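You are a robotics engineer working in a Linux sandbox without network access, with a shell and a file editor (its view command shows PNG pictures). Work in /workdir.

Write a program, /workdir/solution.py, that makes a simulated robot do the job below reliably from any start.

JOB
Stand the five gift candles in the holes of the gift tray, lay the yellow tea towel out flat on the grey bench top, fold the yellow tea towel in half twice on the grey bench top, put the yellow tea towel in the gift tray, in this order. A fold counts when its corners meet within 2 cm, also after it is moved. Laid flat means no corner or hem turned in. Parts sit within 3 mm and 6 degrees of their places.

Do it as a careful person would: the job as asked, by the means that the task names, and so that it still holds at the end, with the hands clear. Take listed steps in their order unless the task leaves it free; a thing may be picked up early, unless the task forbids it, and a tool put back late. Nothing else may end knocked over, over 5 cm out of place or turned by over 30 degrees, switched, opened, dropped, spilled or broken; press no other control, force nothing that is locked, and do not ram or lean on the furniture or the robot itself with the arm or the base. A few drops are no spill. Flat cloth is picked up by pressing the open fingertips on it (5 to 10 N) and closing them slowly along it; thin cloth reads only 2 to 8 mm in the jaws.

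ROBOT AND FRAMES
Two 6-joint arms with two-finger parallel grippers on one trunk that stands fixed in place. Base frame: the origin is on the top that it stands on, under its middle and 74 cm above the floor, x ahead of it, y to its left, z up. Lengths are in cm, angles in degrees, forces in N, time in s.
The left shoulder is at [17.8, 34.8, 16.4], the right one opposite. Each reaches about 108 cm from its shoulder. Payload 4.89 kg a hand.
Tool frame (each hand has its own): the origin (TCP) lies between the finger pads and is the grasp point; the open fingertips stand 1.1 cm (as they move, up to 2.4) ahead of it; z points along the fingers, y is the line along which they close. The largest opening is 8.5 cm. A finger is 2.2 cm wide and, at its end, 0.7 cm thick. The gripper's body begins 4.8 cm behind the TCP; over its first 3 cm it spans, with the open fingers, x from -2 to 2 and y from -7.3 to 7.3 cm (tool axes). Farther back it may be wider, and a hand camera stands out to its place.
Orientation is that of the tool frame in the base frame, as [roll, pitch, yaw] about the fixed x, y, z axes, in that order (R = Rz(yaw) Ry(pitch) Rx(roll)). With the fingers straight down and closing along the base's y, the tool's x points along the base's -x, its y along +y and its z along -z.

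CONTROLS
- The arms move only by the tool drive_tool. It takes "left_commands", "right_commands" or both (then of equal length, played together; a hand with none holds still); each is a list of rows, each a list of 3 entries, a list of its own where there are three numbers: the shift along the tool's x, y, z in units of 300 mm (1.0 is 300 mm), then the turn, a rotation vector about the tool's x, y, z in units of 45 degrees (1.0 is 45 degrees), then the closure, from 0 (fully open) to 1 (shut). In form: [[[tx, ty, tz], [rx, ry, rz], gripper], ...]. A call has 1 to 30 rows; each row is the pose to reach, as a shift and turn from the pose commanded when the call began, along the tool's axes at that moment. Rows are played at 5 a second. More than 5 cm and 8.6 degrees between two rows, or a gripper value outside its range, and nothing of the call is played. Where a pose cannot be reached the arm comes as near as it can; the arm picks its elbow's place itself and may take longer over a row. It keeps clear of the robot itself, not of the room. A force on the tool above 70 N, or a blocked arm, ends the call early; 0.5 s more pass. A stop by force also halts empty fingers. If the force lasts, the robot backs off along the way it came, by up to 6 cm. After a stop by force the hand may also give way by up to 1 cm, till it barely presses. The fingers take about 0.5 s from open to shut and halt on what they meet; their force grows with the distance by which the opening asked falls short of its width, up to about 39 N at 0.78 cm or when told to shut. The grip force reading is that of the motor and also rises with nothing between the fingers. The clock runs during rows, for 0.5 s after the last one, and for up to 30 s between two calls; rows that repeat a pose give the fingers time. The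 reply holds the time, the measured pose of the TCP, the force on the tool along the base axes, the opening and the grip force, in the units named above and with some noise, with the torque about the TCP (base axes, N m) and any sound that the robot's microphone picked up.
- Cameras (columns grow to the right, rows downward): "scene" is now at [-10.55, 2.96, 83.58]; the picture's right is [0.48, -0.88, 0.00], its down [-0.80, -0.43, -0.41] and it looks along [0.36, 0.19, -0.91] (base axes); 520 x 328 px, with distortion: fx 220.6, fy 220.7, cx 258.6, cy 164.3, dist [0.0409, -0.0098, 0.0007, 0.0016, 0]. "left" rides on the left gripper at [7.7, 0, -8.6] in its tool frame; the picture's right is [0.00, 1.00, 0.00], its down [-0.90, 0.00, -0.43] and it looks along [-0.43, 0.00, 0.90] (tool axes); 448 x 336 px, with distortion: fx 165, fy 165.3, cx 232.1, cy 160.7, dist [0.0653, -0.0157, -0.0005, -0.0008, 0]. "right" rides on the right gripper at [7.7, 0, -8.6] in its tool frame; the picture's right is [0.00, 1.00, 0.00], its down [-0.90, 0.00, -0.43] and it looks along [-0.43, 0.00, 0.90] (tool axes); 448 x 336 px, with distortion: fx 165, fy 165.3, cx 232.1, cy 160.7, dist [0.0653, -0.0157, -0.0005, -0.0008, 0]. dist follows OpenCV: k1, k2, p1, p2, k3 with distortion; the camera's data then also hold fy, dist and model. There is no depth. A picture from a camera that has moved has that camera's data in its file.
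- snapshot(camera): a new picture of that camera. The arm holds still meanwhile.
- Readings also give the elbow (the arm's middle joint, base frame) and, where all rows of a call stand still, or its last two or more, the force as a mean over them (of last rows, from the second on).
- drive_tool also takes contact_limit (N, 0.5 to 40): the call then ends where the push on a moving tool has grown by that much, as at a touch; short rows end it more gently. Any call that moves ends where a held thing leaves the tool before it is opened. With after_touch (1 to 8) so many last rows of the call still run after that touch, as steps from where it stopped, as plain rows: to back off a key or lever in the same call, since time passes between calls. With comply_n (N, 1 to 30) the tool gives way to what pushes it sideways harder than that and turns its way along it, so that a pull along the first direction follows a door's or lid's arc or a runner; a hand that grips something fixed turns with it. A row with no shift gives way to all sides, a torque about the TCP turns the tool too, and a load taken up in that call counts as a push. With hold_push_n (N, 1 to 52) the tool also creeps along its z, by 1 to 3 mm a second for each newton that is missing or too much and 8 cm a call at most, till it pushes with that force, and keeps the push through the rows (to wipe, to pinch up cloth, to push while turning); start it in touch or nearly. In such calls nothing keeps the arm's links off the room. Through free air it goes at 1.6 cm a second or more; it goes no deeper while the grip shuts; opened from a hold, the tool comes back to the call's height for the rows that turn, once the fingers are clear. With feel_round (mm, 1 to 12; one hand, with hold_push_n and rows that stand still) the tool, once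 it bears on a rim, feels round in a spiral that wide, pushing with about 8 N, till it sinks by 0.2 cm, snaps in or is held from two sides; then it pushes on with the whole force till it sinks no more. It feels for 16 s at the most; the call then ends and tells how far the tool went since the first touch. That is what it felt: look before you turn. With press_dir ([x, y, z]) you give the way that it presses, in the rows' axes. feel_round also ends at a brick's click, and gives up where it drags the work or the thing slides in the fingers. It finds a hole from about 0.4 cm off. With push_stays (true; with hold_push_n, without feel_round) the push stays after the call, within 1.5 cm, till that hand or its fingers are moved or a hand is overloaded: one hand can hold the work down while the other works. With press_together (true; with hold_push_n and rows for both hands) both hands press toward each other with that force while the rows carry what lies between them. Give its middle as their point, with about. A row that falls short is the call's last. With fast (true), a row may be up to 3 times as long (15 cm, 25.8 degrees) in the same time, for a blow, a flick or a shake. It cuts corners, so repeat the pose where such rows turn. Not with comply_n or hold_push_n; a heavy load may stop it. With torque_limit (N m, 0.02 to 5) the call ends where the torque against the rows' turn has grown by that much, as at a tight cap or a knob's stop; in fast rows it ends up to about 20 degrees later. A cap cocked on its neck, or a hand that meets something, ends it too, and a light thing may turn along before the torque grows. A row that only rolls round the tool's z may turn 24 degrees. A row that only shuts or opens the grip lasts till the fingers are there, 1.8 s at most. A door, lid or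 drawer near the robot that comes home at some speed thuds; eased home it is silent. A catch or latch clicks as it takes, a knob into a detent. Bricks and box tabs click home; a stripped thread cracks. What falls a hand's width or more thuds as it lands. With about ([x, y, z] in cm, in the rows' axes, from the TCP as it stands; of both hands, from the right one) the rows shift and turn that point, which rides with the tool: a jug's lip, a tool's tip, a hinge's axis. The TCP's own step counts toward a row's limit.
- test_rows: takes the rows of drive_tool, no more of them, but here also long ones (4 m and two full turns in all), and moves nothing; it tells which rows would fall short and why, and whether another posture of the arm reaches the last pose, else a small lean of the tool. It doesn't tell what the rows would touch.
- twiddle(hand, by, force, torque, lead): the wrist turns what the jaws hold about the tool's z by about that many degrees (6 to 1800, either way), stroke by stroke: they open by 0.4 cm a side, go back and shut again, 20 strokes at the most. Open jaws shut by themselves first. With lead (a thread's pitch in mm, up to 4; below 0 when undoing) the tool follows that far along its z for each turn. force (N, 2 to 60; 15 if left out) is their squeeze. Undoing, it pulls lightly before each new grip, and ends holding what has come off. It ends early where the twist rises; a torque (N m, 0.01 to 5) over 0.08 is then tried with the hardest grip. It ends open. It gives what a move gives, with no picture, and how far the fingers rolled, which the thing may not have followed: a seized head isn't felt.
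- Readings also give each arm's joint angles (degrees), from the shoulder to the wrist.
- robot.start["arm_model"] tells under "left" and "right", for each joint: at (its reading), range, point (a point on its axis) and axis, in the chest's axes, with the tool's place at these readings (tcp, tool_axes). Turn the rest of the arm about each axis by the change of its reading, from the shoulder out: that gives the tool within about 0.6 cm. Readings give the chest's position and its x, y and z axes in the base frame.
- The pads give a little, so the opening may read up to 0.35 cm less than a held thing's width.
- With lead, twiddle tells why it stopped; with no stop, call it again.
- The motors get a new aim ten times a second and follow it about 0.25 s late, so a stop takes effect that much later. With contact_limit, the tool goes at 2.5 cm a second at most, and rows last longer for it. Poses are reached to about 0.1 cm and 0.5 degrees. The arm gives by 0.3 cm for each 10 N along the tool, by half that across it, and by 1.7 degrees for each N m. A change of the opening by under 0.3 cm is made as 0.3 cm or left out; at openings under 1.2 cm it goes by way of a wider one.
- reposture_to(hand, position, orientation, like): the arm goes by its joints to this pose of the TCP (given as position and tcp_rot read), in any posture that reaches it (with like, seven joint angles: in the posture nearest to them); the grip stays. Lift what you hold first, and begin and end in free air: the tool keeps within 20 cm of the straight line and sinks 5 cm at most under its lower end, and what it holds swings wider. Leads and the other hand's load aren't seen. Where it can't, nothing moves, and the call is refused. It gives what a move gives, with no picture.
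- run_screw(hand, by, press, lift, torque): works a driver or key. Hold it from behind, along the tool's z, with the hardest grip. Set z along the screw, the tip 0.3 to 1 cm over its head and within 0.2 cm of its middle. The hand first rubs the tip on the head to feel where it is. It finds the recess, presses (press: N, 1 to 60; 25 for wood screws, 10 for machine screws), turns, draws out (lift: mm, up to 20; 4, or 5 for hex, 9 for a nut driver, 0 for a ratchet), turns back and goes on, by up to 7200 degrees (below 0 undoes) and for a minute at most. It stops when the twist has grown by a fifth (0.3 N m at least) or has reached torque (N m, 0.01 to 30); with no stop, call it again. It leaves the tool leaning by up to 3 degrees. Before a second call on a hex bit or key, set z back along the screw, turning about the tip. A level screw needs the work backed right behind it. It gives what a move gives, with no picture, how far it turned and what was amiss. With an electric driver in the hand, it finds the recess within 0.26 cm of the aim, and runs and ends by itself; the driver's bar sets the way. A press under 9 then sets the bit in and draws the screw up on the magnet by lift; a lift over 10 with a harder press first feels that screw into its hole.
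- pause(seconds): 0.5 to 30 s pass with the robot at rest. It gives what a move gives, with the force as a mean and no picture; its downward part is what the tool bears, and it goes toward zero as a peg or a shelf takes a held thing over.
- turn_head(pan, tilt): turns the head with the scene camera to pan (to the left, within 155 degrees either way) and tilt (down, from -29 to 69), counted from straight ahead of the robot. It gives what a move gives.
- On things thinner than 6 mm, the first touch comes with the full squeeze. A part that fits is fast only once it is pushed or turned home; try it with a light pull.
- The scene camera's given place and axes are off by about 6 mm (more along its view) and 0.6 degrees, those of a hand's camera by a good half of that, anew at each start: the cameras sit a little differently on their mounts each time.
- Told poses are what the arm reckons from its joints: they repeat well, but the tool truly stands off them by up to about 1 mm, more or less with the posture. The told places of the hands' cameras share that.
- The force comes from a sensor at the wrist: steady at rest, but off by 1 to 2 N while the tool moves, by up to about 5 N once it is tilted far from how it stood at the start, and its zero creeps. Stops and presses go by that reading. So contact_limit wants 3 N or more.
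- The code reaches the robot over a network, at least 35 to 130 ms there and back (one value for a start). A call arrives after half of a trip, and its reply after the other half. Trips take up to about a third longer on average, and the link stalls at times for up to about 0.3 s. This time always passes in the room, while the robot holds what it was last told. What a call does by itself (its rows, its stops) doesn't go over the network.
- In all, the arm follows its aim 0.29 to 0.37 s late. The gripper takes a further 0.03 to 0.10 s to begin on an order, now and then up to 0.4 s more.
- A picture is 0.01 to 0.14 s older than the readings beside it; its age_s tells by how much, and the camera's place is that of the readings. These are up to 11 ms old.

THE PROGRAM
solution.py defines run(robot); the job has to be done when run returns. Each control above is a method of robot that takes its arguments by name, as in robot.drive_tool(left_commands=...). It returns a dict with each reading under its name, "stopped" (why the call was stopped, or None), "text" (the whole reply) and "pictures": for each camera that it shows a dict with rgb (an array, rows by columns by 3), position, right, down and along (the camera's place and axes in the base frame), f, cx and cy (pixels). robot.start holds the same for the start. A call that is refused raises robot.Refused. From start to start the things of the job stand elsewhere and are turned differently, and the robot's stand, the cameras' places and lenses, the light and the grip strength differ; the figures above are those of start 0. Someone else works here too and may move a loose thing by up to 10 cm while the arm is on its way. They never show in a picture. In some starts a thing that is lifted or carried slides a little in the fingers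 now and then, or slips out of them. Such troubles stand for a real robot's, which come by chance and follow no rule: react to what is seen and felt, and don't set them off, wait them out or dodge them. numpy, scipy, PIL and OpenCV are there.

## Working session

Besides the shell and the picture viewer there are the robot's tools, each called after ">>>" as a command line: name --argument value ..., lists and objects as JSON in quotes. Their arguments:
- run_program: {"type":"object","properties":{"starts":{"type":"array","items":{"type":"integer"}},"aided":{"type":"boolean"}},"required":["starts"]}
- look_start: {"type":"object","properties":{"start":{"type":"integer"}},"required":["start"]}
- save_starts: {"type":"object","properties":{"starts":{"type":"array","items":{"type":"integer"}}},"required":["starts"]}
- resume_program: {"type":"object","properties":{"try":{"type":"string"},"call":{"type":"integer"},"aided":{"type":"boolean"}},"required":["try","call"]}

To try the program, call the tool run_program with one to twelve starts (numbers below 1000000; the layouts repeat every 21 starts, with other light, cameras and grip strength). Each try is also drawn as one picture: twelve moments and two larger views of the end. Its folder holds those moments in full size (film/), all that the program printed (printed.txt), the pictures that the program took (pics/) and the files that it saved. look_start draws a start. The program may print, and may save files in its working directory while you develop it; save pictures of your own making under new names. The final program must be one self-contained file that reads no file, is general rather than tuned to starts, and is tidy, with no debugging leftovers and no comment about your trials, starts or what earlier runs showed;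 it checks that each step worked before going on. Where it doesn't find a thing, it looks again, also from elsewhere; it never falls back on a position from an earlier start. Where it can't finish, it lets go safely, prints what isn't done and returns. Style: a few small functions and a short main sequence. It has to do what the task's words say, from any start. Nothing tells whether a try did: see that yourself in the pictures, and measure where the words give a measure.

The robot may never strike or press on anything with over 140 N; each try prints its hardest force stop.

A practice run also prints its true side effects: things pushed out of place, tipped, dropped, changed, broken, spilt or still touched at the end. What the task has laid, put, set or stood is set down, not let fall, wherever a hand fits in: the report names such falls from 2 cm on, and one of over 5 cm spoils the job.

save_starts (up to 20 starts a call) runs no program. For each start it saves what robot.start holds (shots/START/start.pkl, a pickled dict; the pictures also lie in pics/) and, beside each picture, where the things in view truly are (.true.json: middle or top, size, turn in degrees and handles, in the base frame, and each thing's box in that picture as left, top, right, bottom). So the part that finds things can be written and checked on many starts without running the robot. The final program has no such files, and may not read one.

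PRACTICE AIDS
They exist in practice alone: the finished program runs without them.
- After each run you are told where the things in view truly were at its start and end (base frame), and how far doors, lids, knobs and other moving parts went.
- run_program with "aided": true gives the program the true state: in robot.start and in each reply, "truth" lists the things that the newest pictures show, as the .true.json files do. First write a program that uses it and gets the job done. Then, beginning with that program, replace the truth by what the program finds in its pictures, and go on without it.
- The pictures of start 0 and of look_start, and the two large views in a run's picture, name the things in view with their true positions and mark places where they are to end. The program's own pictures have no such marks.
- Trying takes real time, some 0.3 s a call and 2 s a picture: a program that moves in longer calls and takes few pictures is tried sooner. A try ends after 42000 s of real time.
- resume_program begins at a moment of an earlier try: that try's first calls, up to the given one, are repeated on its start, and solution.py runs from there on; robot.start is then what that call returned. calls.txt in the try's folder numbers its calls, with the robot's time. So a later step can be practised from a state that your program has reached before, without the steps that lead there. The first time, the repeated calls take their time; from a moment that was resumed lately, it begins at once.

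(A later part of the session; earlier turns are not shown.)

>>> run_program --starts '[296,297,298,299,300,301,302,303,304,305,306,307]'

```text
start 296: the program ran to its end; ended at 1392 s after 540 calls; force stops 0; side effects: none; picture: runs/077_start296/film.png
truly, at the start (base frame, cm): gift tray middle [30.7, 19.1, 1.5], turned -105.0 degrees; gift candle middle [50.9, 45.2, 3.5], turned 90.0 degrees; gift candle middle [44.1, 45.1, 3.5], turned 90.0 degrees; gift candle middle [37.3, 45.1, 3.5], turned 90.0 degrees; gift candle middle [30.1, 53.2, 1.9], turned -1.0 degrees; gift candle middle [23.7, 45.0, 3.5], turned 90.0 degrees; yellow tea towel middle [41.7, -6.7, 2.3], its own corners [[31.6, -13.7, 0.1], [36.7, -5.9, 0.1], [41.2, -0.9, 3.3], [57.3, -9.4, -0.8]], 22% lying open; grey bench top top [15.7, -10.3, 0.0], turned -90.0 degrees; gift tray top [31.4, 21.9, 0.5], turned -105.0 degrees; green t-shirt middle [15.6, 69.3, 3.6], its own corners (two of the hem, then the upper outer ends) [[23.6, 69.0, 0.3], [16.1, 67.1, 0.2], [13.8, 79.3, 0.1], [21.6, 62.2, 0.3]], the middle of its top edge [6.3, 74.7, 0.2], 18% lying open; candle board middle [37.3, 45.1, 0.5], turned 90.0 degrees
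truly, at the end (base frame, cm): gift tray middle [30.8, 19.2, 1.5], turned -105.0 degrees; gift candle middle [27.8, 8.0, 3.1], turned -29.0 degrees; gift candle middle [33.8, 6.4, 3.1], turned -42.0 degrees; gift candle middle [21.9, 9.5, 3.1], turned -45.0 degrees; gift candle middle [39.9, 4.8, 3.1], turned -153.0 degrees; gift candle middle [15.9, 11.1, 3.1], turned 91.0 degrees; yellow tea towel middle [32.0, 22.7, 1.3], its own corners [[17.7, 17.7, 0.6], [17.9, 17.2, 0.7], [17.9, 17.5, 0.8], [33.0, 24.5, 1.6]], 25% lying open; grey bench top top [15.7, -10.3, 0.0], turned -90.0 degrees; gift tray top [31.5, 22.0, 0.5], turned -105.0 degrees; tealight pack middle [49.2, -46.8, 1.0], turned 93.0 degrees; birthday candle pack middle [41.4, -46.8, 0.9], turned 93.0 degrees; green mailer right inner wall middle [39.5, -58.6, 0.2], turned to 0.0 degrees (shut 90.0, open 0.0); green mailer right wall top middle [39.5, -62.1, 0.2], turned to 0.0 degrees (shut 90.0, open 0.0); matchbox middle [33.8, -46.8, 0.8], turned 93.0 degrees; green mailer right front ear middle [48.6, -66.7, 0.2], turned to -0.0 degrees (shut 90.0, open 0.0); green mailer right outer wall middle [39.5, -65.7, 0.2], turned to -0.0 degrees (shut 90.0, open 0.0)
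truly, parts that move: green mailer right inner wall turns from 90 (shut) to 0 (open) degrees: 0 at the start, 0 to 0 on the way, 0 at the end; green mailer right wall top turns from 90 (shut) to 0 (open) degrees: 0 at the start, 0 to 0 on the way, 0 at the end; green mailer right front ear turns from 90 (shut) to 0 (open) degrees: -0 at the start, -0 to -0 on the way, -0 at the end; green mailer right outer wall turns from 90 (shut) to 0 (open) degrees: -0 at the start, -0 to -0 on the way, -0 at the end; green mailer right back ear turns from 90 (shut) to 0 (open) degrees: 0 at the start, 0 to 0 on the way, 0 at the end; green mailer right lid wing turns from 90 (shut) to 0 (open) degrees: 0 at the start, 0 to 0 on the way, 0 at the end
Looking at the candles anew: the candle does not get down

start 297: the program ran to its end; ended at 1317 s after 522 calls; force stops 0; side effects: none; picture: runs/077_start297/film.png
truly, at the start (base frame, cm): gift tray middle [29.6, 10.3, 1.5], turned 60.0 degrees; gift candle middle [50.9, 46.9, 3.5], turned 97.0 degrees; gift candle middle [44.4, 37.1, 1.9], turned 2.0 degrees; gift candle middle [37.8, 53.0, 1.9], turned 4.0 degrees; gift candle middle [32.2, 36.6, 1.9], turned -173.0 degrees; gift candle middle [17.4, 30.1, 1.9], turned 87.0 degrees; yellow tea towel middle [35.5, -19.3, 2.1], its own corners [[24.1, -24.9, 0.1], [31.1, -18.0, 0.1], [35.5, -11.6, 4.8], [52.5, -25.9, 0.2]], 24% lying open; grey bench top top [15.7, -10.4, 0.0], turned -90.0 degrees; gift tray top [28.2, 7.7, 0.5], turned 60.0 degrees; tealight pack middle [49.2, -46.8, 1.0], turned 93.0 degrees; birthday candle pack middle [41.4, -46.8, 0.9], turned 93.0 degrees; candle board middle [37.4, 45.3, 0.5], turned 97.0 degrees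; green mailer right front ear middle [48.6, -66.7, 0.2], turned to -0.0 degrees (shut 90.0, open 0.0); green t-shirt middle [15.7, 69.3, 3.6], its own corners (two of the hem, then the upper outer ends) [[23.6, 69.0, 0.3], [16.1, 67.1, 0.2], [13.8, 79.3, 0.1], [21.6, 62.2, 0.3]], the middle of its top edge [6.3, 74.6, 0.2], 18% lying open; matchbox middle [33.8, -46.8, 0.8], turned 93.0 degrees
truly, at the end (base frame, cm): gift tray middle [29.7, 10.5, 1.5], turned 60.0 degrees; gift candle middle [40.9, 17.5, 3.1], turned 109.0 degrees; gift candle middle [30.0, 23.6, 3.1], turned -99.0 degrees; gift candle middle [46.2, 14.4, 3.1], turned -171.0 degrees; gift candle middle [35.5, 20.6, 3.1], turned 51.0 degrees; gift candle middle [24.6, 26.7, 3.1], turned -11.0 degrees; yellow tea towel middle [28.3, 8.5, 0.9], its own corners [[13.7, 6.8, 0.7], [13.8, 6.7, 0.9], [14.4, 7.3, 1.2], [13.9, 6.6, 0.6]], 26% lying open; grey bench top top [15.7, -10.4, 0.0], turned -90.0 degrees; gift tray top [28.3, 8.0, 0.5], turned 60.0 degrees; tealight pack middle [49.2, -46.8, 1.0], turned 93.0 degrees; birthday candle pack middle [41.4, -46.8, 0.9], turned 93.0 degrees; green mailer right inner wall middle [39.5, -58.6, 0.2], turned to 0.0 degrees (shut 90.0, open 0.0); green mailer right wall top middle [39.5, -62.1, 0.2], turned to 0.0 degrees (shut 90.0, open 0.0); matchbox middle [33.8, -46.8, 0.8], turned 93.0 degrees; green mailer right front ear middle [48.6, -66.7, 0.2], turned to -0.0 degrees (shut 90.0, open 0.0); green mailer right outer wall middle [39.5, -65.7, 0.2], turned to -0.0 degrees (shut 90.0, open 0.0)
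truly, parts that move: green mailer right front ear turns from 90 (shut) to 0 (open) degrees: -0 at the start, -0 to -0 on the way, -0 at the end; green mailer front wall turns from 90 (shut) to 0 (open) degrees: 0 at the start, 0 to 0 on the way, 0 at the end; green mailer right lid wing turns from 90 (shut) to 0 (open) degrees: 0 at the start, 0 to 0 on the way, 0 at the end; green mailer right inner wall turns from 90 (shut) to 0 (open) degrees: 0 at the start, 0 to 0 on the way, 0 at the end; green mailer right wall top turns from 90 (shut) to 0 (open) degrees: 0 at the start, 0 to 0 on the way, 0 at the end; green mailer right outer wall turns from 90 (shut) to 0 (open) degrees: -0 at the start, -0 to -0 on the way, -0 at the end; green mailer right back ear turns from 90 (shut) to 0 (open) degrees: 0 at the start, 0 to 0 on the way, 0 at the end
Looking at the candles anew: the candle has been moved
Looking at the candles anew: the candle does not get down

start 298: the program ran to its end; ended at 958 s after 393 calls; force stops 0; side effects: none; picture: runs/077_start298/film.png
truly, at the start (base frame, cm): gift tray middle [29.8, 16.3, 1.5], turned 108.0 degrees; gift candle middle [51.3, 45.2, 3.5], turned 55.0 degrees; gift candle middle [42.9, 42.2, 3.5], turned -175.0 degrees; gift candle middle [36.4, 41.1, 3.5], turned -144.0 degrees; gift candle middle [29.9, 46.4, 3.5], turned 134.0 degrees; gift candle middle [22.0, 44.2, 3.5], turned 89.0 degrees; yellow tea towel middle [30.9, -11.1, 2.0], its own corners [[19.2, -15.7, 0.1], [25.7, -9.3, 0.1], [27.1, -4.6, 0.1], [49.3, -16.7, 0.1]], 25% lying open; grey bench top top [15.7, -10.4, 0.0], turned -90.0 degrees; gift tray top [30.7, 13.6, 0.5], turned 108.0 degrees; green t-shirt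 middle [15.7, 69.3, 3.6], its own corners (two of the hem, then the upper outer ends) [[23.6, 69.0, 0.3], [16.1, 67.1, 0.2], [13.8, 79.3, 0.1], [21.6, 62.2, 0.3]], the middle of its top edge [6.3, 74.6, 0.2], 18% lying open; tealight pack middle [49.2, -46.8, 1.0], turned 93.0 degrees; candle board middle [35.6, 43.9, 0.5], turned 89.0 degrees; birthday candle pack middle [41.4, -46.8, 0.9], turned 93.0 degrees
truly, at the end (base frame, cm): gift tray middle [29.8, 16.3, 1.5], turned 108.0 degrees; gift candle middle [20.5, 25.4, 3.1], turned 7.0 degrees; gift candle middle [38.2, 31.1, 3.1], turned 173.0 degrees; gift candle middle [32.3, 29.1, 3.1], turned 132.0 degrees; gift candle middle [26.4, 27.3, 3.1], turned 62.0 degrees; gift candle middle [14.5, 23.6, 3.1], turned 65.0 degrees; yellow tea towel middle [30.0, 14.1, 0.9], its own corners [[21.2, 2.3, 0.8], [21.5, 2.5, 0.9], [21.2, 2.8, 1.1], [20.9, 3.0, 0.7]], 26% lying open; grey bench top top [15.7, -10.4, 0.0], turned -90.0 degrees; gift tray top [30.7, 13.6, 0.5], turned 108.0 degrees; tealight pack middle [49.2, -46.8, 1.0], turned 93.0 degrees; birthday candle pack middle [41.4, -46.8, 0.9], turned 93.0 degrees; green mailer right inner wall middle [39.5, -58.6, 0.2], turned to 0.0 degrees (shut 90.0, open 0.0); green mailer right wall top middle [39.5, -62.1, 0.2], turned to 0.0 degrees (shut 90.0, open 0.0); matchbox middle [33.8, -46.8, 0.8], turned 93.0 degrees; green mailer right front ear middle [48.6, -66.7, 0.2], turned to -0.0 degrees (shut 90.0, open 0.0); green mailer right outer wall middle [39.5, -65.7, 0.2], turned to -0.0 degrees (shut 90.0, open 0.0)
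truly, parts that move: green mailer right inner wall turns from 90 (shut) to 0 (open) degrees: 0 at the start, 0 to 0 on the way, 0 at the end; green mailer right wall top turns from 90 (shut) to 0 (open) degrees: 0 at the start, 0 to 0 on the way, 0 at the end; green mailer right front ear turns from 90 (shut) to 0 (open) degrees: -0 at the start, -0 to -0 on the way, -0 at the end; green mailer right outer wall turns from 90 (shut) to 0 (open) degrees: -0 at the start, -0 to -0 on the way, -0 at the end; green mailer right lid wing turns from 90 (shut) to 0 (open) degrees: 0 at the start, 0 to 0 on the way, 0 at the end; green mailer right back ear turns from 90 (shut) to 0 (open) degrees: 0 at the start, 0 to 0 on the way, 0 at the end

start 299: the program ran to its end; ended at 1458 s after 565 calls; force stops 0; side effects: none; picture: runs/077_start299/film.png
truly, at the start (base frame, cm): gift tray middle [33.3, 17.2, 1.5], turned -178.0 degrees; gift candle middle [46.8, 50.5, 1.9], turned -2.0 degrees; gift candle middle [39.4, 40.5, 3.5], turned -92.0 degrees; gift candle middle [33.9, 42.6, 3.5], turned 86.0 degrees; gift candle middle [25.1, 40.6, 3.5], turned 159.0 degrees; yellow tea towel middle [31.8, -11.0, 2.0], its own corners [[21.5, -17.0, 0.1], [27.8, -9.6, 0.1], [29.3, -3.1, 2.0], [48.8, -14.4, 0.1]], 23% lying open; grey bench top top [15.7, -10.4, 0.0], turned -90.0 degrees; gift tray top [36.2, 17.3, 0.5], turned -178.0 degrees; tealight pack middle [49.2, -46.8, 1.0], turned 93.0 degrees; birthday candle pack middle [41.4, -46.8, 0.9], turned 93.0 degrees; matchbox middle [33.8, -46.8, 0.8], turned 93.0 degrees; green mailer right inner wall middle [39.5, -58.6, 0.2], turned to 0.0 degrees (shut 90.0, open 0.0)
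truly, at the end (base frame, cm): gift tray middle [33.6, 17.2, 1.5], turned -178.0 degrees; gift candle middle [22.6, 4.4, 3.1], turned 87.0 degrees; gift candle middle [22.1, 16.7, 3.1], turned -129.0 degrees; gift candle middle [22.4, 10.5, 3.1], turned 38.0 degrees; gift candle middle [21.6, 29.1, 3.1], turned 99.0 degrees; gift candle middle [21.8, 22.9, 3.1], turned -93.0 degrees; yellow tea towel middle [36.0, 16.8, 0.9], its own corners [[45.2, 5.5, 1.2], [45.2, 6.1, 0.7], [45.0, 5.4, 0.6], [44.7, 5.3, 1.2]], 26% lying open; grey bench top top [15.7, -10.4, 0.0], turned -90.0 degrees; gift tray top [36.5, 17.3, 0.5], turned -178.0 degrees; tealight pack middle [49.2, -46.8, 1.0], turned 93.0 degrees; birthday candle pack middle [41.4, -46.8, 0.9], turned 93.0 degrees; green mailer right inner wall middle [39.5, -58.6, 0.2], turned to 0.0 degrees (shut 90.0, open 0.0); green mailer right wall top middle [39.5, -62.1, 0.2], turned to 0.0 degrees (shut 90.0, open 0.0); matchbox middle [33.8, -46.8, 0.8], turned 93.0 degrees; green mailer right front ear middle [48.6, -66.7, 0.2], turned to -0.0 degrees (shut 90.0, open 0.0); green mailer right outer wall middle [39.5, -65.7, 0.2], turned to -0.0 degrees (shut 90.0, open 0.0)
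truly, parts that move: green mailer right inner wall turns from 90 (shut) to 0 (open) degrees: 0 at the start, 0 to 0 on the way, 0 at the end; green mailer right wall top turns from 90 (shut) to 0 (open) degrees: 0 at the start, 0 to 0 on the way, 0 at the end; green mailer right front ear turns from 90 (shut) to 0 (open) degrees: -0 at the start, -0 to -0 on the way, -0 at the end; green mailer right outer wall turns from 90 (shut) to 0 (open) degrees: -0 at the start, -0 to -0 on the way, -0 at the end; green mailer front wall turns from 90 (shut) to 0 (open) degrees: 0 at the start, 0 to 0 on the way, 0 at the end; green mailer right back ear turns from 90 (shut) to 0 (open) degrees: 0 at the start, 0 to 0 on the way, 0 at the end; green mailer right lid wing turns from 90 (shut) to 0 (open) degrees: 0 at the start, 0 to 0 on the way, 0 at the end
Spreading the towel anew: the towel is not in the fingers

start 300: the program ran to its end; ended at 1011 s after 392 calls; force stops 0; side effects: none; picture: runs/077_start300/film.png
truly, at the start (base frame, cm): gift tray middle [37.3, 15.5, 1.5], turned 95.0 degrees; gift candle middle [42.9, 35.3, 1.9], turned 177.0 degrees; gift candle middle [42.4, 51.8, 1.9], turned -179.0 degrees; gift candle middle [51.2, 36.0, 1.9], turned 3.0 degrees; gift candle middle [30.2, 35.4, 1.9], turned -180.0 degrees; gift candle middle [23.5, 50.9, 1.9], turned -178.0 degrees; yellow tea towel middle [29.6, -11.5, 2.3], its own corners [[20.3, -20.0, 0.1], [23.5, -11.5, 0.1], [22.3, -5.9, 0.1], [47.2, -12.1, 0.1]], 23% lying open; grey bench top top [15.7, -10.4, 0.0], turned -90.0 degrees; gift tray top [37.6, 12.6, 0.5], turned 95.0 degrees; tealight pack middle [49.2, -46.8, 1.0], turned 93.0 degrees; birthday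 candle pack middle [41.4, -46.8, 0.9], turned 93.0 degrees; green t-shirt middle [15.7, 69.3, 3.6], its own corners (two of the hem, then the upper outer ends) [[23.6, 69.0, 0.3], [16.1, 67.1, 0.2], [13.8, 79.3, 0.1], [21.6, 62.2, 0.3]], the middle of its top edge [6.3, 74.6, 0.2], 18% lying open; matchbox middle [33.8, -46.8, 0.8], turned 93.0 degrees; candle board middle [36.1, 43.8, 0.5], turned 91.0 degrees; green mailer right front ear middle [48.6, -66.7, 0.2], turned to -0.0 degrees (shut 90.0, open 0.0)
truly, at the end (base frame, cm): gift tray middle [37.4, 15.6, 1.5], turned 95.0 degrees; gift candle middle [30.2, 26.7, 3.1], turned -4.0 degrees; gift candle middle [42.6, 27.6, 3.1], turned -52.0 degrees; gift candle middle [36.4, 27.2, 3.1], turned 176.0 degrees; gift candle middle [48.7, 28.3, 3.1], turned 142.0 degrees; gift candle middle [24.0, 26.1, 3.1], turned 140.0 degrees; yellow tea towel middle [37.1, 13.3, 0.8], its own corners [[26.3, 3.4, 0.8], [26.0, 3.7, 0.7], [25.8, 4.1, 0.6], [26.5, 4.0, 1.3]], 27% lying open; grey bench top top [15.7, -10.4, 0.0], turned -90.0 degrees; gift tray top [37.6, 12.8, 0.5], turned 95.0 degrees; tealight pack middle [49.2, -46.8, 1.0], turned 93.0 degrees; birthday candle pack middle [41.4, -46.8, 0.9], turned 93.0 degrees; green mailer right inner wall middle [39.5, -58.6, 0.2], turned to 0.0 degrees (shut 90.0, open 0.0); green mailer right wall top middle [39.5, -62.1, 0.2], turned to 0.0 degrees (shut 90.0, open 0.0); matchbox middle [33.8, -46.8, 0.8], turned 93.0 degrees; green mailer right front ear middle [48.6, -66.7, 0.2], turned to -0.0 degrees (shut 90.0, open 0.0); green mailer right outer wall middle [39.5, -65.7, 0.2], turned to -0.0 degrees (shut 90.0, open 0.0)
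truly, parts that move: green mailer right front ear turns from 90 (shut) to 0 (open) degrees: -0 at the start, -0 to -0 on the way, -0 at the end; green mailer front wall turns from 90 (shut) to 0 (open) degrees: 0 at the start, 0 to 0 on the way, 0 at the end; green mailer right lid wing turns from 90 (shut) to 0 (open) degrees: 0 at the start, 0 to 0 on the way, 0 at the end; green mailer right inner wall turns from 90 (shut) to 0 (open) degrees: 0 at the start, 0 to 0 on the way, 0 at the end; green mailer right wall top turns from 90 (shut) to 0 (open) degrees: 0 at the start, 0 to 0 on the way, 0 at the end; green mailer right outer wall turns from 90 (shut) to 0 (open) degrees: -0 at the start, -0 to -0 on the way, -0 at the end; green mailer right back ear turns from 90 (shut) to 0 (open) degrees: 0 at the start, 0 to 0 on the way, 0 at the end
Looking at the candles anew: the candle is not in the fingers

start 301: the program ran to its end; ended at 977 s after 395 calls; force stops 0; side effects: none; picture: runs/077_start301/film.png
truly, at the start (base frame, cm): gift tray middle [30.9, 15.0, 1.5], turned 129.0 degrees; gift candle middle [51.8, 48.6, 3.5], turned -171.0 degrees; gift candle middle [43.8, 45.7, 3.5], turned 98.0 degrees; gift candle middle [37.1, 44.7, 3.5], turned 98.0 degrees; gift candle middle [30.4, 43.7, 3.5], turned 98.0 degrees; yellow tea towel middle [30.2, -16.4, 2.1], its own corners [[18.7, -20.4, 0.1], [26.0, -14.0, 0.1], [28.5, -10.2, 2.6], [48.0, -25.6, 1.9]], 27% lying open; grey bench top top [15.7, -10.4, 0.0], turned -90.0 degrees; gift tray top [32.8, 12.7, 0.5], turned 129.0 degrees; tealight pack middle [49.2, -46.8, 1.0], turned 93.0 degrees; birthday candle pack middle [41.4, -46.8, 0.9], turned 93.0 degrees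; matchbox middle [33.8, -46.8, 0.8], turned 93.0 degrees
truly, at the end (base frame, cm): gift tray middle [30.9, 15.1, 1.5], turned 129.0 degrees; gift candle middle [28.7, 28.1, 3.1], turned 117.0 degrees; gift candle middle [33.5, 31.9, 3.1], turned 62.0 degrees; gift candle middle [23.8, 24.1, 3.1], turned 62.0 degrees; gift candle middle [18.9, 20.3, 3.1], turned 38.0 degrees; gift candle middle [14.1, 16.5, 3.1], turned 140.0 degrees; yellow tea towel middle [32.0, 13.1, 0.9], its own corners [[27.9, -1.0, 0.8], [28.5, -0.8, 0.9], [28.2, -0.6, 1.0], [27.6, -0.6, 0.6]], 27% lying open; grey bench top top [15.7, -10.4, 0.0], turned -90.0 degrees; gift tray top [32.7, 12.9, 0.5], turned 129.0 degrees; tealight pack middle [49.2, -46.8, 1.0], turned 93.0 degrees; birthday candle pack middle [41.4, -46.8, 0.9], turned 93.0 degrees; green mailer right inner wall middle [39.5, -58.6, 0.2], turned to 0.0 degrees (shut 90.0, open 0.0); green mailer right wall top middle [39.5, -62.1, 0.2], turned to 0.0 degrees (shut 90.0, open 0.0); matchbox middle [33.8, -46.8, 0.8], turned 93.0 degrees; green mailer right front ear middle [48.6, -66.7, 0.2], turned to -0.0 degrees (shut 90.0, open 0.0); green mailer right outer wall middle [39.5, -65.7, 0.2], turned to -0.0 degrees (shut 90.0, open 0.0)
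truly, parts that move: green mailer right inner wall turns from 90 (shut) to 0 (open) degrees: 0 at the start, 0 to 0 on the way, 0 at the end; green mailer right wall top turns from 90 (shut) to 0 (open) degrees: 0 at the start, 0 to 0 on the way, 0 at the end; green mailer right front ear turns from 90 (shut) to 0 (open) degrees: -0 at the start, -0 to -0 on the way, -0 at the end; green mailer right outer wall turns from 90 (shut) to 0 (open) degrees: -0 at the start, -0 to -0 on the way, -0 at the end; green mailer right back ear turns from 90 (shut) to 0 (open) degrees: 0 at the start, 0 to 0 on the way, 0 at the end; green mailer right lid wing turns from 90 (shut) to 0 (open) degrees: 0 at the start, 0 to 0 on the way, 0 at the end

start 302: the program ran to its end; ended at 1146 s after 439 calls; force stops 0; side effects: none; picture: runs/077_start302/film.png
truly, at the start (base frame, cm): gift tray middle [32.8, 16.5, 1.5], turned 13.0 degrees; gift candle middle [50.1, 51.8, 1.9], turned -178.0 degrees; gift candle middle [43.3, 44.2, 3.5], turned 92.0 degrees; gift candle middle [32.6, 36.3, 1.9], turned -172.0 degrees; gift candle middle [33.3, 46.9, 3.5], turned 30.0 degrees; gift candle middle [18.8, 44.8, 3.0], turned 76.0 degrees; yellow tea towel middle [39.0, -12.2, 1.9], its own corners [[27.7, -14.7, 0.1], [35.7, -9.7, 0.1], [36.9, -3.5, 0.1], [51.8, -25.4, 0.1]], 25% lying open; grey bench top top [15.7, -10.3, 0.0], turned -90.0 degrees; gift tray top [29.9, 15.8, 0.5], turned 13.0 degrees; green t-shirt middle [15.6, 69.3, 3.6], its own corners (two of the hem, then the upper outer ends) [[23.6, 69.0, 0.3], [16.1, 67.1, 0.2], [13.8, 79.3, 0.1], [21.6, 62.2, 0.3]], the middle of its top edge [6.3, 74.7, 0.2], 18% lying open; tealight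 pack middle [49.2, -46.8, 1.0], turned 93.0 degrees; birthday candle pack middle [41.4, -46.8, 0.9], turned 93.0 degrees; candle board middle [36.5, 44.0, 0.5], turned 92.0 degrees
truly, at the end (base frame, cm): gift tray middle [32.6, 16.4, 1.5], turned 13.0 degrees; gift candle middle [43.7, 18.9, 3.1], turned 84.0 degrees; gift candle middle [45.2, 12.9, 3.1], turned 67.0 degrees; gift candle middle [46.6, 6.8, 3.1], turned 76.0 degrees; gift candle middle [42.4, 25.0, 3.1], turned -7.0 degrees; gift candle middle [41.0, 31.1, 3.1], turned 124.0 degrees; yellow tea towel middle [29.8, 15.6, 0.8], its own corners [[40.6, 5.6, 1.0], [40.5, 5.6, 0.8], [40.3, 6.0, 0.6], [39.8, 5.8, 1.5]], 26% lying open; grey bench top top [15.7, -10.3, 0.0], turned -90.0 degrees; gift tray top [29.7, 15.7, 0.5], turned 13.0 degrees; tealight pack middle [49.2, -46.8, 1.0], turned 93.0 degrees; birthday candle pack middle [41.4, -46.8, 0.9], turned 93.0 degrees; green mailer right inner wall middle [39.5, -58.6, 0.2], turned to 0.0 degrees (shut 90.0, open 0.0); green mailer right wall top middle [39.5, -62.1, 0.2], turned to 0.0 degrees (shut 90.0, open 0.0); matchbox middle [33.8, -46.8, 0.8], turned 93.0 degrees; green mailer right front ear middle [48.6, -66.7, 0.2], turned to -0.0 degrees (shut 90.0, open 0.0); green mailer right outer wall middle [39.5, -65.7, 0.2], turned to -0.0 degrees (shut 90.0, open 0.0)
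truly, parts that move: green mailer right inner wall turns from 90 (shut) to 0 (open) degrees: 0 at the start, 0 to 0 on the way, 0 at the end; green mailer right front ear turns from 90 (shut) to 0 (open) degrees: -0 at the start, -0 to -0 on the way, -0 at the end; green mailer right outer wall turns from 90 (shut) to 0 (open) degrees: -0 at the start, -0 to -0 on the way, -0 at the end; green mailer right wall top turns from 90 (shut) to 0 (open) degrees: 0 at the start, 0 to 0 on the way, 0 at the end; green mailer right lid wing turns from 90 (shut) to 0 (open) degrees: 0 at the start, 0 to 0 on the way, 0 at the end; green mailer right back ear turns from 90 (shut) to 0 (open) degrees: 0 at the start, 0 to 0 on the way, 0 at the end

start 303: the program ran to its end; ended at 1048 s after 418 calls; force stops 0; side effects: none; picture: runs/077_start303/film.png
truly, at the start (base frame, cm): gift tray middle [33.4, 17.9, 1.5], turned 13.0 degrees; gift candle middle [38.5, 52.5, 1.9], turned 4.0 degrees; gift candle middle [41.4, 38.8, 3.1], turned 169.0 degrees; gift candle middle [28.2, 37.3, 1.9], turned -177.0 degrees; gift candle middle [30.1, 46.8, 3.5], turned 93.0 degrees; gift candle middle [22.8, 53.2, 1.9], turned -8.0 degrees; yellow tea towel middle [33.7, -16.8, 2.0], its own corners [[23.5, -23.9, 0.1], [28.8, -15.7, 0.1], [29.3, -8.9, 0.8], [51.0, -20.7, 0.1]], 23% lying open; grey bench top top [15.7, -10.4, 0.0], turned -90.0 degrees; gift tray top [30.6, 17.2, 0.5], turned 13.0 degrees; tealight pack middle [49.2, -46.8, 1.0], turned 93.0 degrees; birthday candle pack middle [41.4, -46.8, 0.9], turned 93.0 degrees; green t-shirt middle [15.7, 69.3, 3.6], its own corners (two of the hem, then the upper outer ends) [[23.6, 69.0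, 0.3], [16.1, 67.1, 0.2], [13.8, 79.3, 0.1], [21.6, 62.2, 0.3]], the middle of its top edge [6.3, 74.6, 0.2], 18% lying open; matchbox middle [33.8, -46.8, 0.8], turned 93.0 degrees; candle board middle [35.5, 44.2, 0.5], turned 90.0 degrees
truly, at the end (base frame, cm): gift tray middle [33.4, 17.8, 1.5], turned 13.0 degrees; gift candle middle [46.0, 14.3, 3.1], turned -129.0 degrees; gift candle middle [44.7, 20.4, 3.1], turned 81.0 degrees; gift candle middle [41.8, 32.5, 3.1], turned -172.0 degrees; gift candle middle [43.2, 26.4, 3.1], turned 57.0 degrees; gift candle middle [47.4, 8.4, 3.1], turned -119.0 degrees; yellow tea towel middle [30.3, 16.6, 0.9], its own corners [[41.1, 6.8, 0.8], [41.1, 7.2, 0.9], [40.4, 6.7, 1.0], [41.0, 6.9, 0.6]], 26% lying open; grey bench top top [15.7, -10.4, 0.0], turned -90.0 degrees; gift tray top [30.6, 17.2, 0.5], turned 13.0 degrees; tealight pack middle [49.2, -46.8, 1.0], turned 93.0 degrees; birthday candle pack middle [41.4, -46.8, 0.9], turned 93.0 degrees; green mailer right inner wall middle [39.5, -58.6, 0.2], turned to 0.0 degrees (shut 90.0, open 0.0); green mailer right wall top middle [39.5, -62.1, 0.2], turned to 0.0 degrees (shut 90.0, open 0.0); matchbox middle [33.8, -46.8, 0.8], turned 93.0 degrees; green mailer right front ear middle [48.6, -66.7, 0.2], turned to -0.0 degrees (shut 90.0, open 0.0); green mailer right outer wall middle [39.5, -65.7, 0.2], turned to -0.0 degrees (shut 90.0, open 0.0)
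truly, parts that move: green mailer right inner wall turns from 90 (shut) to 0 (open) degrees: 0 at the start, 0 to 0 on the way, 0 at the end; green mailer right wall top turns from 90 (shut) to 0 (open) degrees: 0 at the start, 0 to 0 on the way, 0 at the end; green mailer right front ear turns from 90 (shut) to 0 (open) degrees: -0 at the start, -0 to -0 on the way, -0 at the end; green mailer right outer wall turns from 90 (shut) to 0 (open) degrees: -0 at the start, -0 to -0 on the way, -0 at the end; green mailer right back ear turns from 90 (shut) to 0 (open) degrees: 0 at the start, 0 to 0 on the way, 0 at the end; green mailer front wall turns from 90 (shut) to 0 (open) degrees: 0 at the start, 0 to 0 on the way, 0 at the end; green mailer right lid wing turns from 90 (shut) to 0 (open) degrees: 0 at the start, 0 to 0 on the way, 0 at the end
Looking at the candles anew: the way to the candle is blocked

start 304: the program ran to its end; ended at 1112 s after 439 calls; force stops 0; side effects: none; picture: runs/077_start304/film.png
truly, at the start (base frame, cm): gift tray middle [26.8, 16.3, 1.5], turned 12.0 degrees; gift candle middle [48.6, 44.0, 3.5], turned 86.0 degrees; gift candle middle [41.8, 52.4, 1.9], turned -7.0 degrees; gift candle middle [37.2, 38.1, 3.0], turned -165.0 degrees; gift candle middle [30.1, 42.2, 3.5], turned -142.0 degrees; gift candle middle [17.5, 56.4, 1.9], turned -115.0 degrees; yellow tea towel middle [40.4, -10.0, 2.1], its own corners [[28.6, -13.4, 0.1], [36.1, -7.0, 0.1], [37.3, -2.3, 0.1], [55.2, -20.2, 0.1]], 25% lying open; grey bench top top [15.7, -10.4, 0.0], turned -90.0 degrees; gift tray top [23.9, 15.7, 0.5], turned 12.0 degrees; candle board middle [35.0, 44.9, 0.5], turned 86.0 degrees; tealight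 pack middle [49.2, -46.8, 1.0], turned 93.0 degrees; birthday candle pack middle [41.4, -46.8, 0.9], turned 93.0 degrees
truly, at the end (base frame, cm): gift tray middle [26.7, 16.3, 1.5], turned 12.0 degrees; gift candle middle [36.7, 24.7, 3.1], turned 63.0 degrees; gift candle middle [38.0, 18.7, 3.1], turned -15.0 degrees; gift candle middle [40.5, 6.5, 3.1], turned -101.0 degrees; gift candle middle [39.2, 12.6, 3.1], turned -166.0 degrees; gift candle middle [35.4, 30.8, 3.1], turned 141.0 degrees; yellow tea towel middle [23.2, 15.4, 0.9], its own corners [[33.4, 4.9, 0.6], [33.4, 5.4, 1.1], [33.4, 5.4, 1.3], [32.8, 4.8, 0.6]], 26% lying open; grey bench top top [15.7, -10.4, 0.0], turned -90.0 degrees; gift tray top [23.8, 15.7, 0.5], turned 12.0 degrees; tealight pack middle [49.2, -46.8, 1.0], turned 93.0 degrees; birthday candle pack middle [41.4, -46.8, 0.9], turned 93.0 degrees; green mailer right inner wall middle [39.5, -58.6, 0.2], turned to 0.0 degrees (shut 90.0, open 0.0); green mailer right wall top middle [39.5, -62.1, 0.2], turned to 0.0 degrees (shut 90.0, open 0.0); matchbox middle [33.8, -46.8, 0.8], turned 93.0 degrees; green mailer right front ear middle [48.6, -66.7, 0.2], turned to -0.0 degrees (shut 90.0, open 0.0); green mailer right outer wall middle [39.5, -65.7, 0.2], turned to -0.0 degrees (shut 90.0, open 0.0)
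truly, parts that move: green mailer right inner wall turns from 90 (shut) to 0 (open) degrees: 0 at the start, 0 to 0 on the way, 0 at the end; green mailer right lid wing turns from 90 (shut) to 0 (open) degrees: 0 at the start, 0 to 0 on the way, 0 at the end; green mailer lid turns from 90 (shut) to 0 (open) degrees: -0 at the start, -0 to -0 on the way, -0 at the end; green mailer right wall top turns from 90 (shut) to 0 (open) degrees: 0 at the start, 0 to 0 on the way, 0 at the end; green mailer right front ear turns from 90 (shut) to 0 (open) degrees: -0 at the start, -0 to -0 on the way, -0 at the end; green mailer right outer wall turns from 90 (shut) to 0 (open) degrees: -0 at the start, -0 to -0 on the way, -0 at the end; green mailer right back ear turns from 90 (shut) to 0 (open) degrees: 0 at the start, 0 to 0 on the way, 0 at the end

start 305: the program ran to its end; ended at 1177 s after 470 calls; force stops 0; side effects: none; picture: runs/077_start305/film.png
truly, at the start (base frame, cm): gift tray middle [35.2, 17.5, 1.5], turned 10.0 degrees; gift candle middle [48.9, 43.3, 3.5], turned 82.0 degrees; gift candle middle [42.2, 44.2, 3.5], turned 82.0 degrees; gift candle middle [35.4, 45.2, 3.5], turned 82.0 degrees; gift candle middle [28.7, 46.2, 3.5], turned 82.0 degrees; yellow tea towel middle [39.7, -8.3, 2.2], its own corners [[28.4, -13.7, 0.1], [34.9, -6.3, 0.1], [38.4, -4.2, 3.4], [53.6, -9.2, 0.1]], 20% lying open; grey bench top top [15.7, -10.4, 0.0], turned -90.0 degrees; gift tray top [32.3, 17.0, 0.5], turned 10.0 degrees; candle board middle [35.4, 45.2, 0.5], turned 82.0 degrees
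truly, at the end (base frame, cm): gift tray middle [35.3, 17.6, 1.5], turned 10.0 degrees; gift candle middle [45.6, 25.7, 3.1], turned 58.0 degrees; gift candle middle [47.7, 13.4, 3.1], turned 58.0 degrees; gift candle middle [46.7, 19.6, 3.1], turned 57.0 degrees; gift candle middle [44.5, 31.8, 3.1], turned 34.0 degrees; gift candle middle [48.9, 7.4, 3.1], turned 26.0 degrees; yellow tea towel middle [32.4, 16.7, 0.9], its own corners [[41.9, 6.1, 1.0], [43.1, 7.7, 0.6], [43.3, 7.1, 0.8], [43.0, 6.4, 1.1]], 27% lying open; grey bench top top [15.7, -10.4, 0.0], turned -90.0 degrees; gift tray top [32.5, 17.1, 0.5], turned 10.0 degrees; tealight pack middle [49.2, -46.8, 1.0], turned 93.0 degrees; birthday candle pack middle [41.4, -46.8, 0.9], turned 93.0 degrees; green mailer right inner wall middle [39.5, -58.6, 0.2], turned to 0.0 degrees (shut 90.0, open 0.0); green mailer right wall top middle [39.5, -62.1, 0.2], turned to 0.0 degrees (shut 90.0, open 0.0); matchbox middle [33.8, -46.8, 0.8], turned 93.0 degrees; green mailer right front ear middle [48.6, -66.7, 0.2], turned to -0.0 degrees (shut 90.0, open 0.0); green mailer right outer wall middle [39.5, -65.7, 0.2], turned to -0.0 degrees (shut 90.0, open 0.0)
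truly, parts that move: green mailer right inner wall turns from 90 (shut) to 0 (open) degrees: 0 at the start, 0 to 0 on the way, 0 at the end; green mailer right wall top turns from 90 (shut) to 0 (open) degrees: 0 at the start, 0 to 0 on the way, 0 at the end; green mailer right front ear turns from 90 (shut) to 0 (open) degrees: -0 at the start, -0 to -0 on the way, -0 at the end; green mailer right outer wall turns from 90 (shut) to 0 (open) degrees: -0 at the start, -0 to -0 on the way, -0 at the end; green mailer right lid wing turns from 90 (shut) to 0 (open) degrees: 0 at the start, 0 to 0 on the way, 0 at the end; green mailer right back ear turns from 90 (shut) to 0 (open) degrees: 0 at the start, 0 to 0 on the way, 0 at the end

start 306: the program ran to its end; ended at 1239 s after 512 calls; force stops 0; side effects: none; picture: runs/077_start306/film.png
truly, at the start (base frame, cm): gift tray middle [31.1, 16.7, 1.5], turned 110.0 degrees; gift candle middle [48.6, 44.9, 3.5], turned 90.0 degrees; gift candle middle [41.8, 44.9, 3.5], turned 90.0 degrees; gift candle middle [35.0, 44.8, 3.5], turned 90.0 degrees; gift candle middle [27.7, 36.9, 1.9], turned -178.0 degrees; yellow tea towel middle [34.3, -16.0, 1.7], its own corners [[23.4, -21.2, 0.1], [29.2, -14.3, 0.1], [32.0, 0.5, 0.2], [52.7, -23.8, 0.1]], 30% lying open; grey bench top top [15.7, -10.3, 0.0], turned -90.0 degrees; gift tray top [32.1, 14.0, 0.5], turned 110.0 degrees; tealight pack middle [49.2, -46.8, 1.0], turned 93.0 degrees; candle board middle [35.0, 44.8, 0.5], turned 90.0 degrees; birthday candle pack middle [41.4, -46.8, 0.9], turned 93.0 degrees
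truly, at the end (base frame, cm): gift tray middle [31.1, 16.7, 1.5], turned 109.0 degrees; gift candle middle [33.2, 29.6, 3.1], turned 9.0 degrees; gift candle middle [27.4, 27.6, 3.1], turned 29.0 degrees; gift candle middle [39.1, 31.7, 3.1], turned 65.0 degrees; gift candle middle [21.4, 25.6, 3.1], turned -15.0 degrees; gift candle middle [15.6, 23.6, 3.1], turned -150.0 degrees; yellow tea towel middle [31.7, 14.1, 0.9], its own corners [[23.3, 2.3, 0.6], [23.4, 2.8, 1.1], [23.2, 2.4, 0.9], [23.2, 2.2, 0.8]], 26% lying open; grey bench top top [15.7, -10.3, 0.0], turned -90.0 degrees; gift tray top [32.1, 14.0, 0.5], turned 109.0 degrees; tealight pack middle [49.2, -46.8, 1.0], turned 93.0 degrees; birthday candle pack middle [41.4, -46.8, 0.9], turned 93.0 degrees; green mailer right inner wall middle [39.5, -58.6, 0.2], turned to 0.0 degrees (shut 90.0, open 0.0); green mailer right wall top middle [39.5, -62.1, 0.2], turned to 0.0 degrees (shut 90.0, open 0.0); matchbox middle [33.8, -46.8, 0.8], turned 93.0 degrees; green mailer right front ear middle [48.6, -66.7, 0.2], turned to -0.0 degrees (shut 90.0, open 0.0); green mailer right outer wall middle [39.5, -65.7, 0.2], turned to -0.0 degrees (shut 90.0, open 0.0)
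truly, parts that move: green mailer right inner wall turns from 90 (shut) to 0 (open) degrees: 0 at the start, 0 to 0 on the way, 0 at the end; green mailer right wall top turns from 90 (shut) to 0 (open) degrees: 0 at the start, 0 to 0 on the way, 0 at the end; green mailer right front ear turns from 90 (shut) to 0 (open) degrees: -0 at the start, -0 to -0 on the way, -0 at the end; green mailer right outer wall turns from 90 (shut) to 0 (open) degrees: -0 at the start, -0 to -0 on the way, -0 at the end; green mailer right back ear turns from 90 (shut) to 0 (open) degrees: 0 at the start, 0 to 0 on the way, 0 at the end; green mailer right lid wing turns from 90 (shut) to 0 (open) degrees: 0 at the start, 0 to 0 on the way, 0 at the end
Looking at the candles anew: a pose is out of reach
Looking at the candles anew: a pose is out of reach
Looking at the candles anew: a pose is out of reach

start 307: the program ran to its end; ended at 996 s after 400 calls; force stops 0; side effects: none; picture: runs/077_start307/film.png
truly, at the start (base frame, cm): gift tray middle [33.1, 18.2, 1.5], turned 107.0 degrees; gift candle middle [50.0, 41.5, 3.5], turned -55.0 degrees; gift candle middle [41.6, 52.8, 1.9], turned 1.0 degrees; gift candle middle [35.5, 44.2, 3.5], turned 90.0 degrees; gift candle middle [28.7, 44.2, 3.5], turned 90.0 degrees; yellow tea towel middle [35.2, -13.9, 1.9], its own corners [[23.8, -19.1, 0.1], [30.4, -12.2, 0.1], [30.7, -6.3, 0.1], [53.3, -19.6, 0.1]], 26% lying open; grey bench top top [15.7, -10.4, 0.0], turned -90.0 degrees; gift tray top [34.0, 15.4, 0.5], turned 107.0 degrees; candle board middle [35.5, 44.2, 0.5], turned 90.0 degrees; tealight pack middle [49.2, -46.8, 1.0], turned 93.0 degrees; birthday candle pack middle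 [41.4, -46.8, 0.9], turned 93.0 degrees
truly, at the end (base frame, cm): gift tray middle [33.2, 18.2, 1.5], turned 106.0 degrees; gift candle middle [35.9, 31.0, 3.1], turned -140.0 degrees; gift candle middle [24.0, 27.6, 3.1], turned -21.0 degrees; gift candle middle [41.8, 32.7, 3.1], turned 61.0 degrees; gift candle middle [29.9, 29.2, 3.1], turned 17.0 degrees; gift candle middle [18.0, 25.8, 3.1], turned 6.0 degrees; yellow tea towel middle [34.3, 16.6, 1.3], its own corners [[24.1, 4.8, 0.6], [24.8, 4.5, 0.7], [25.0, 4.9, 1.0], [36.2, 22.6, 0.9]], 26% lying open; grey bench top top [15.7, -10.4, 0.0], turned -90.0 degrees; gift tray top [34.0, 15.4, 0.5], turned 106.0 degrees; tealight pack middle [49.2, -46.8, 1.0], turned 93.0 degrees; birthday candle pack middle [41.4, -46.8, 0.9], turned 93.0 degrees; green mailer right inner wall middle [39.5, -58.6, 0.2], turned to 0.0 degrees (shut 90.0, open 0.0); green mailer right wall top middle [39.5, -62.1, 0.2], turned to 0.0 degrees (shut 90.0, open 0.0); matchbox middle [33.8, -46.8, 0.8], turned 93.0 degrees; green mailer right front ear middle [48.6, -66.7, 0.2], turned to -0.0 degrees (shut 90.0, open 0.0); green mailer right outer wall middle [39.5, -65.7, 0.2], turned to -0.0 degrees (shut 90.0, open 0.0)
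truly, parts that move: green mailer right inner wall turns from 90 (shut) to 0 (open) degrees: 0 at the start, 0 to 0 on the way, 0 at the end; green mailer right wall top turns from 90 (shut) to 0 (open) degrees: 0 at the start, 0 to 0 on the way, 0 at the end; green mailer right front ear turns from 90 (shut) to 0 (open) degrees: -0 at the start, -0 to -0 on the way, -0 at the end; green mailer right outer wall turns from 90 (shut) to 0 (open) degrees: -0 at the start, -0 to -0 on the way, -0 at the end; green mailer front wall turns from 90 (shut) to 0 (open) degrees: 0 at the start, 0 to 0 on the way, 0 at the end; green mailer right lid wing turns from 90 (shut) to 0 (open) degrees: 0 at the start, 0 to 0 on the way, 0 at the end; green mailer right back ear turns from 90 (shut) to 0 (open) degrees: 0 at the start, 0 to 0 on the way, 0 at the end
Looking at the candles anew: stopped in row 5 (left hand): the held thing left the tool; the commanded pose is now the measured one
```

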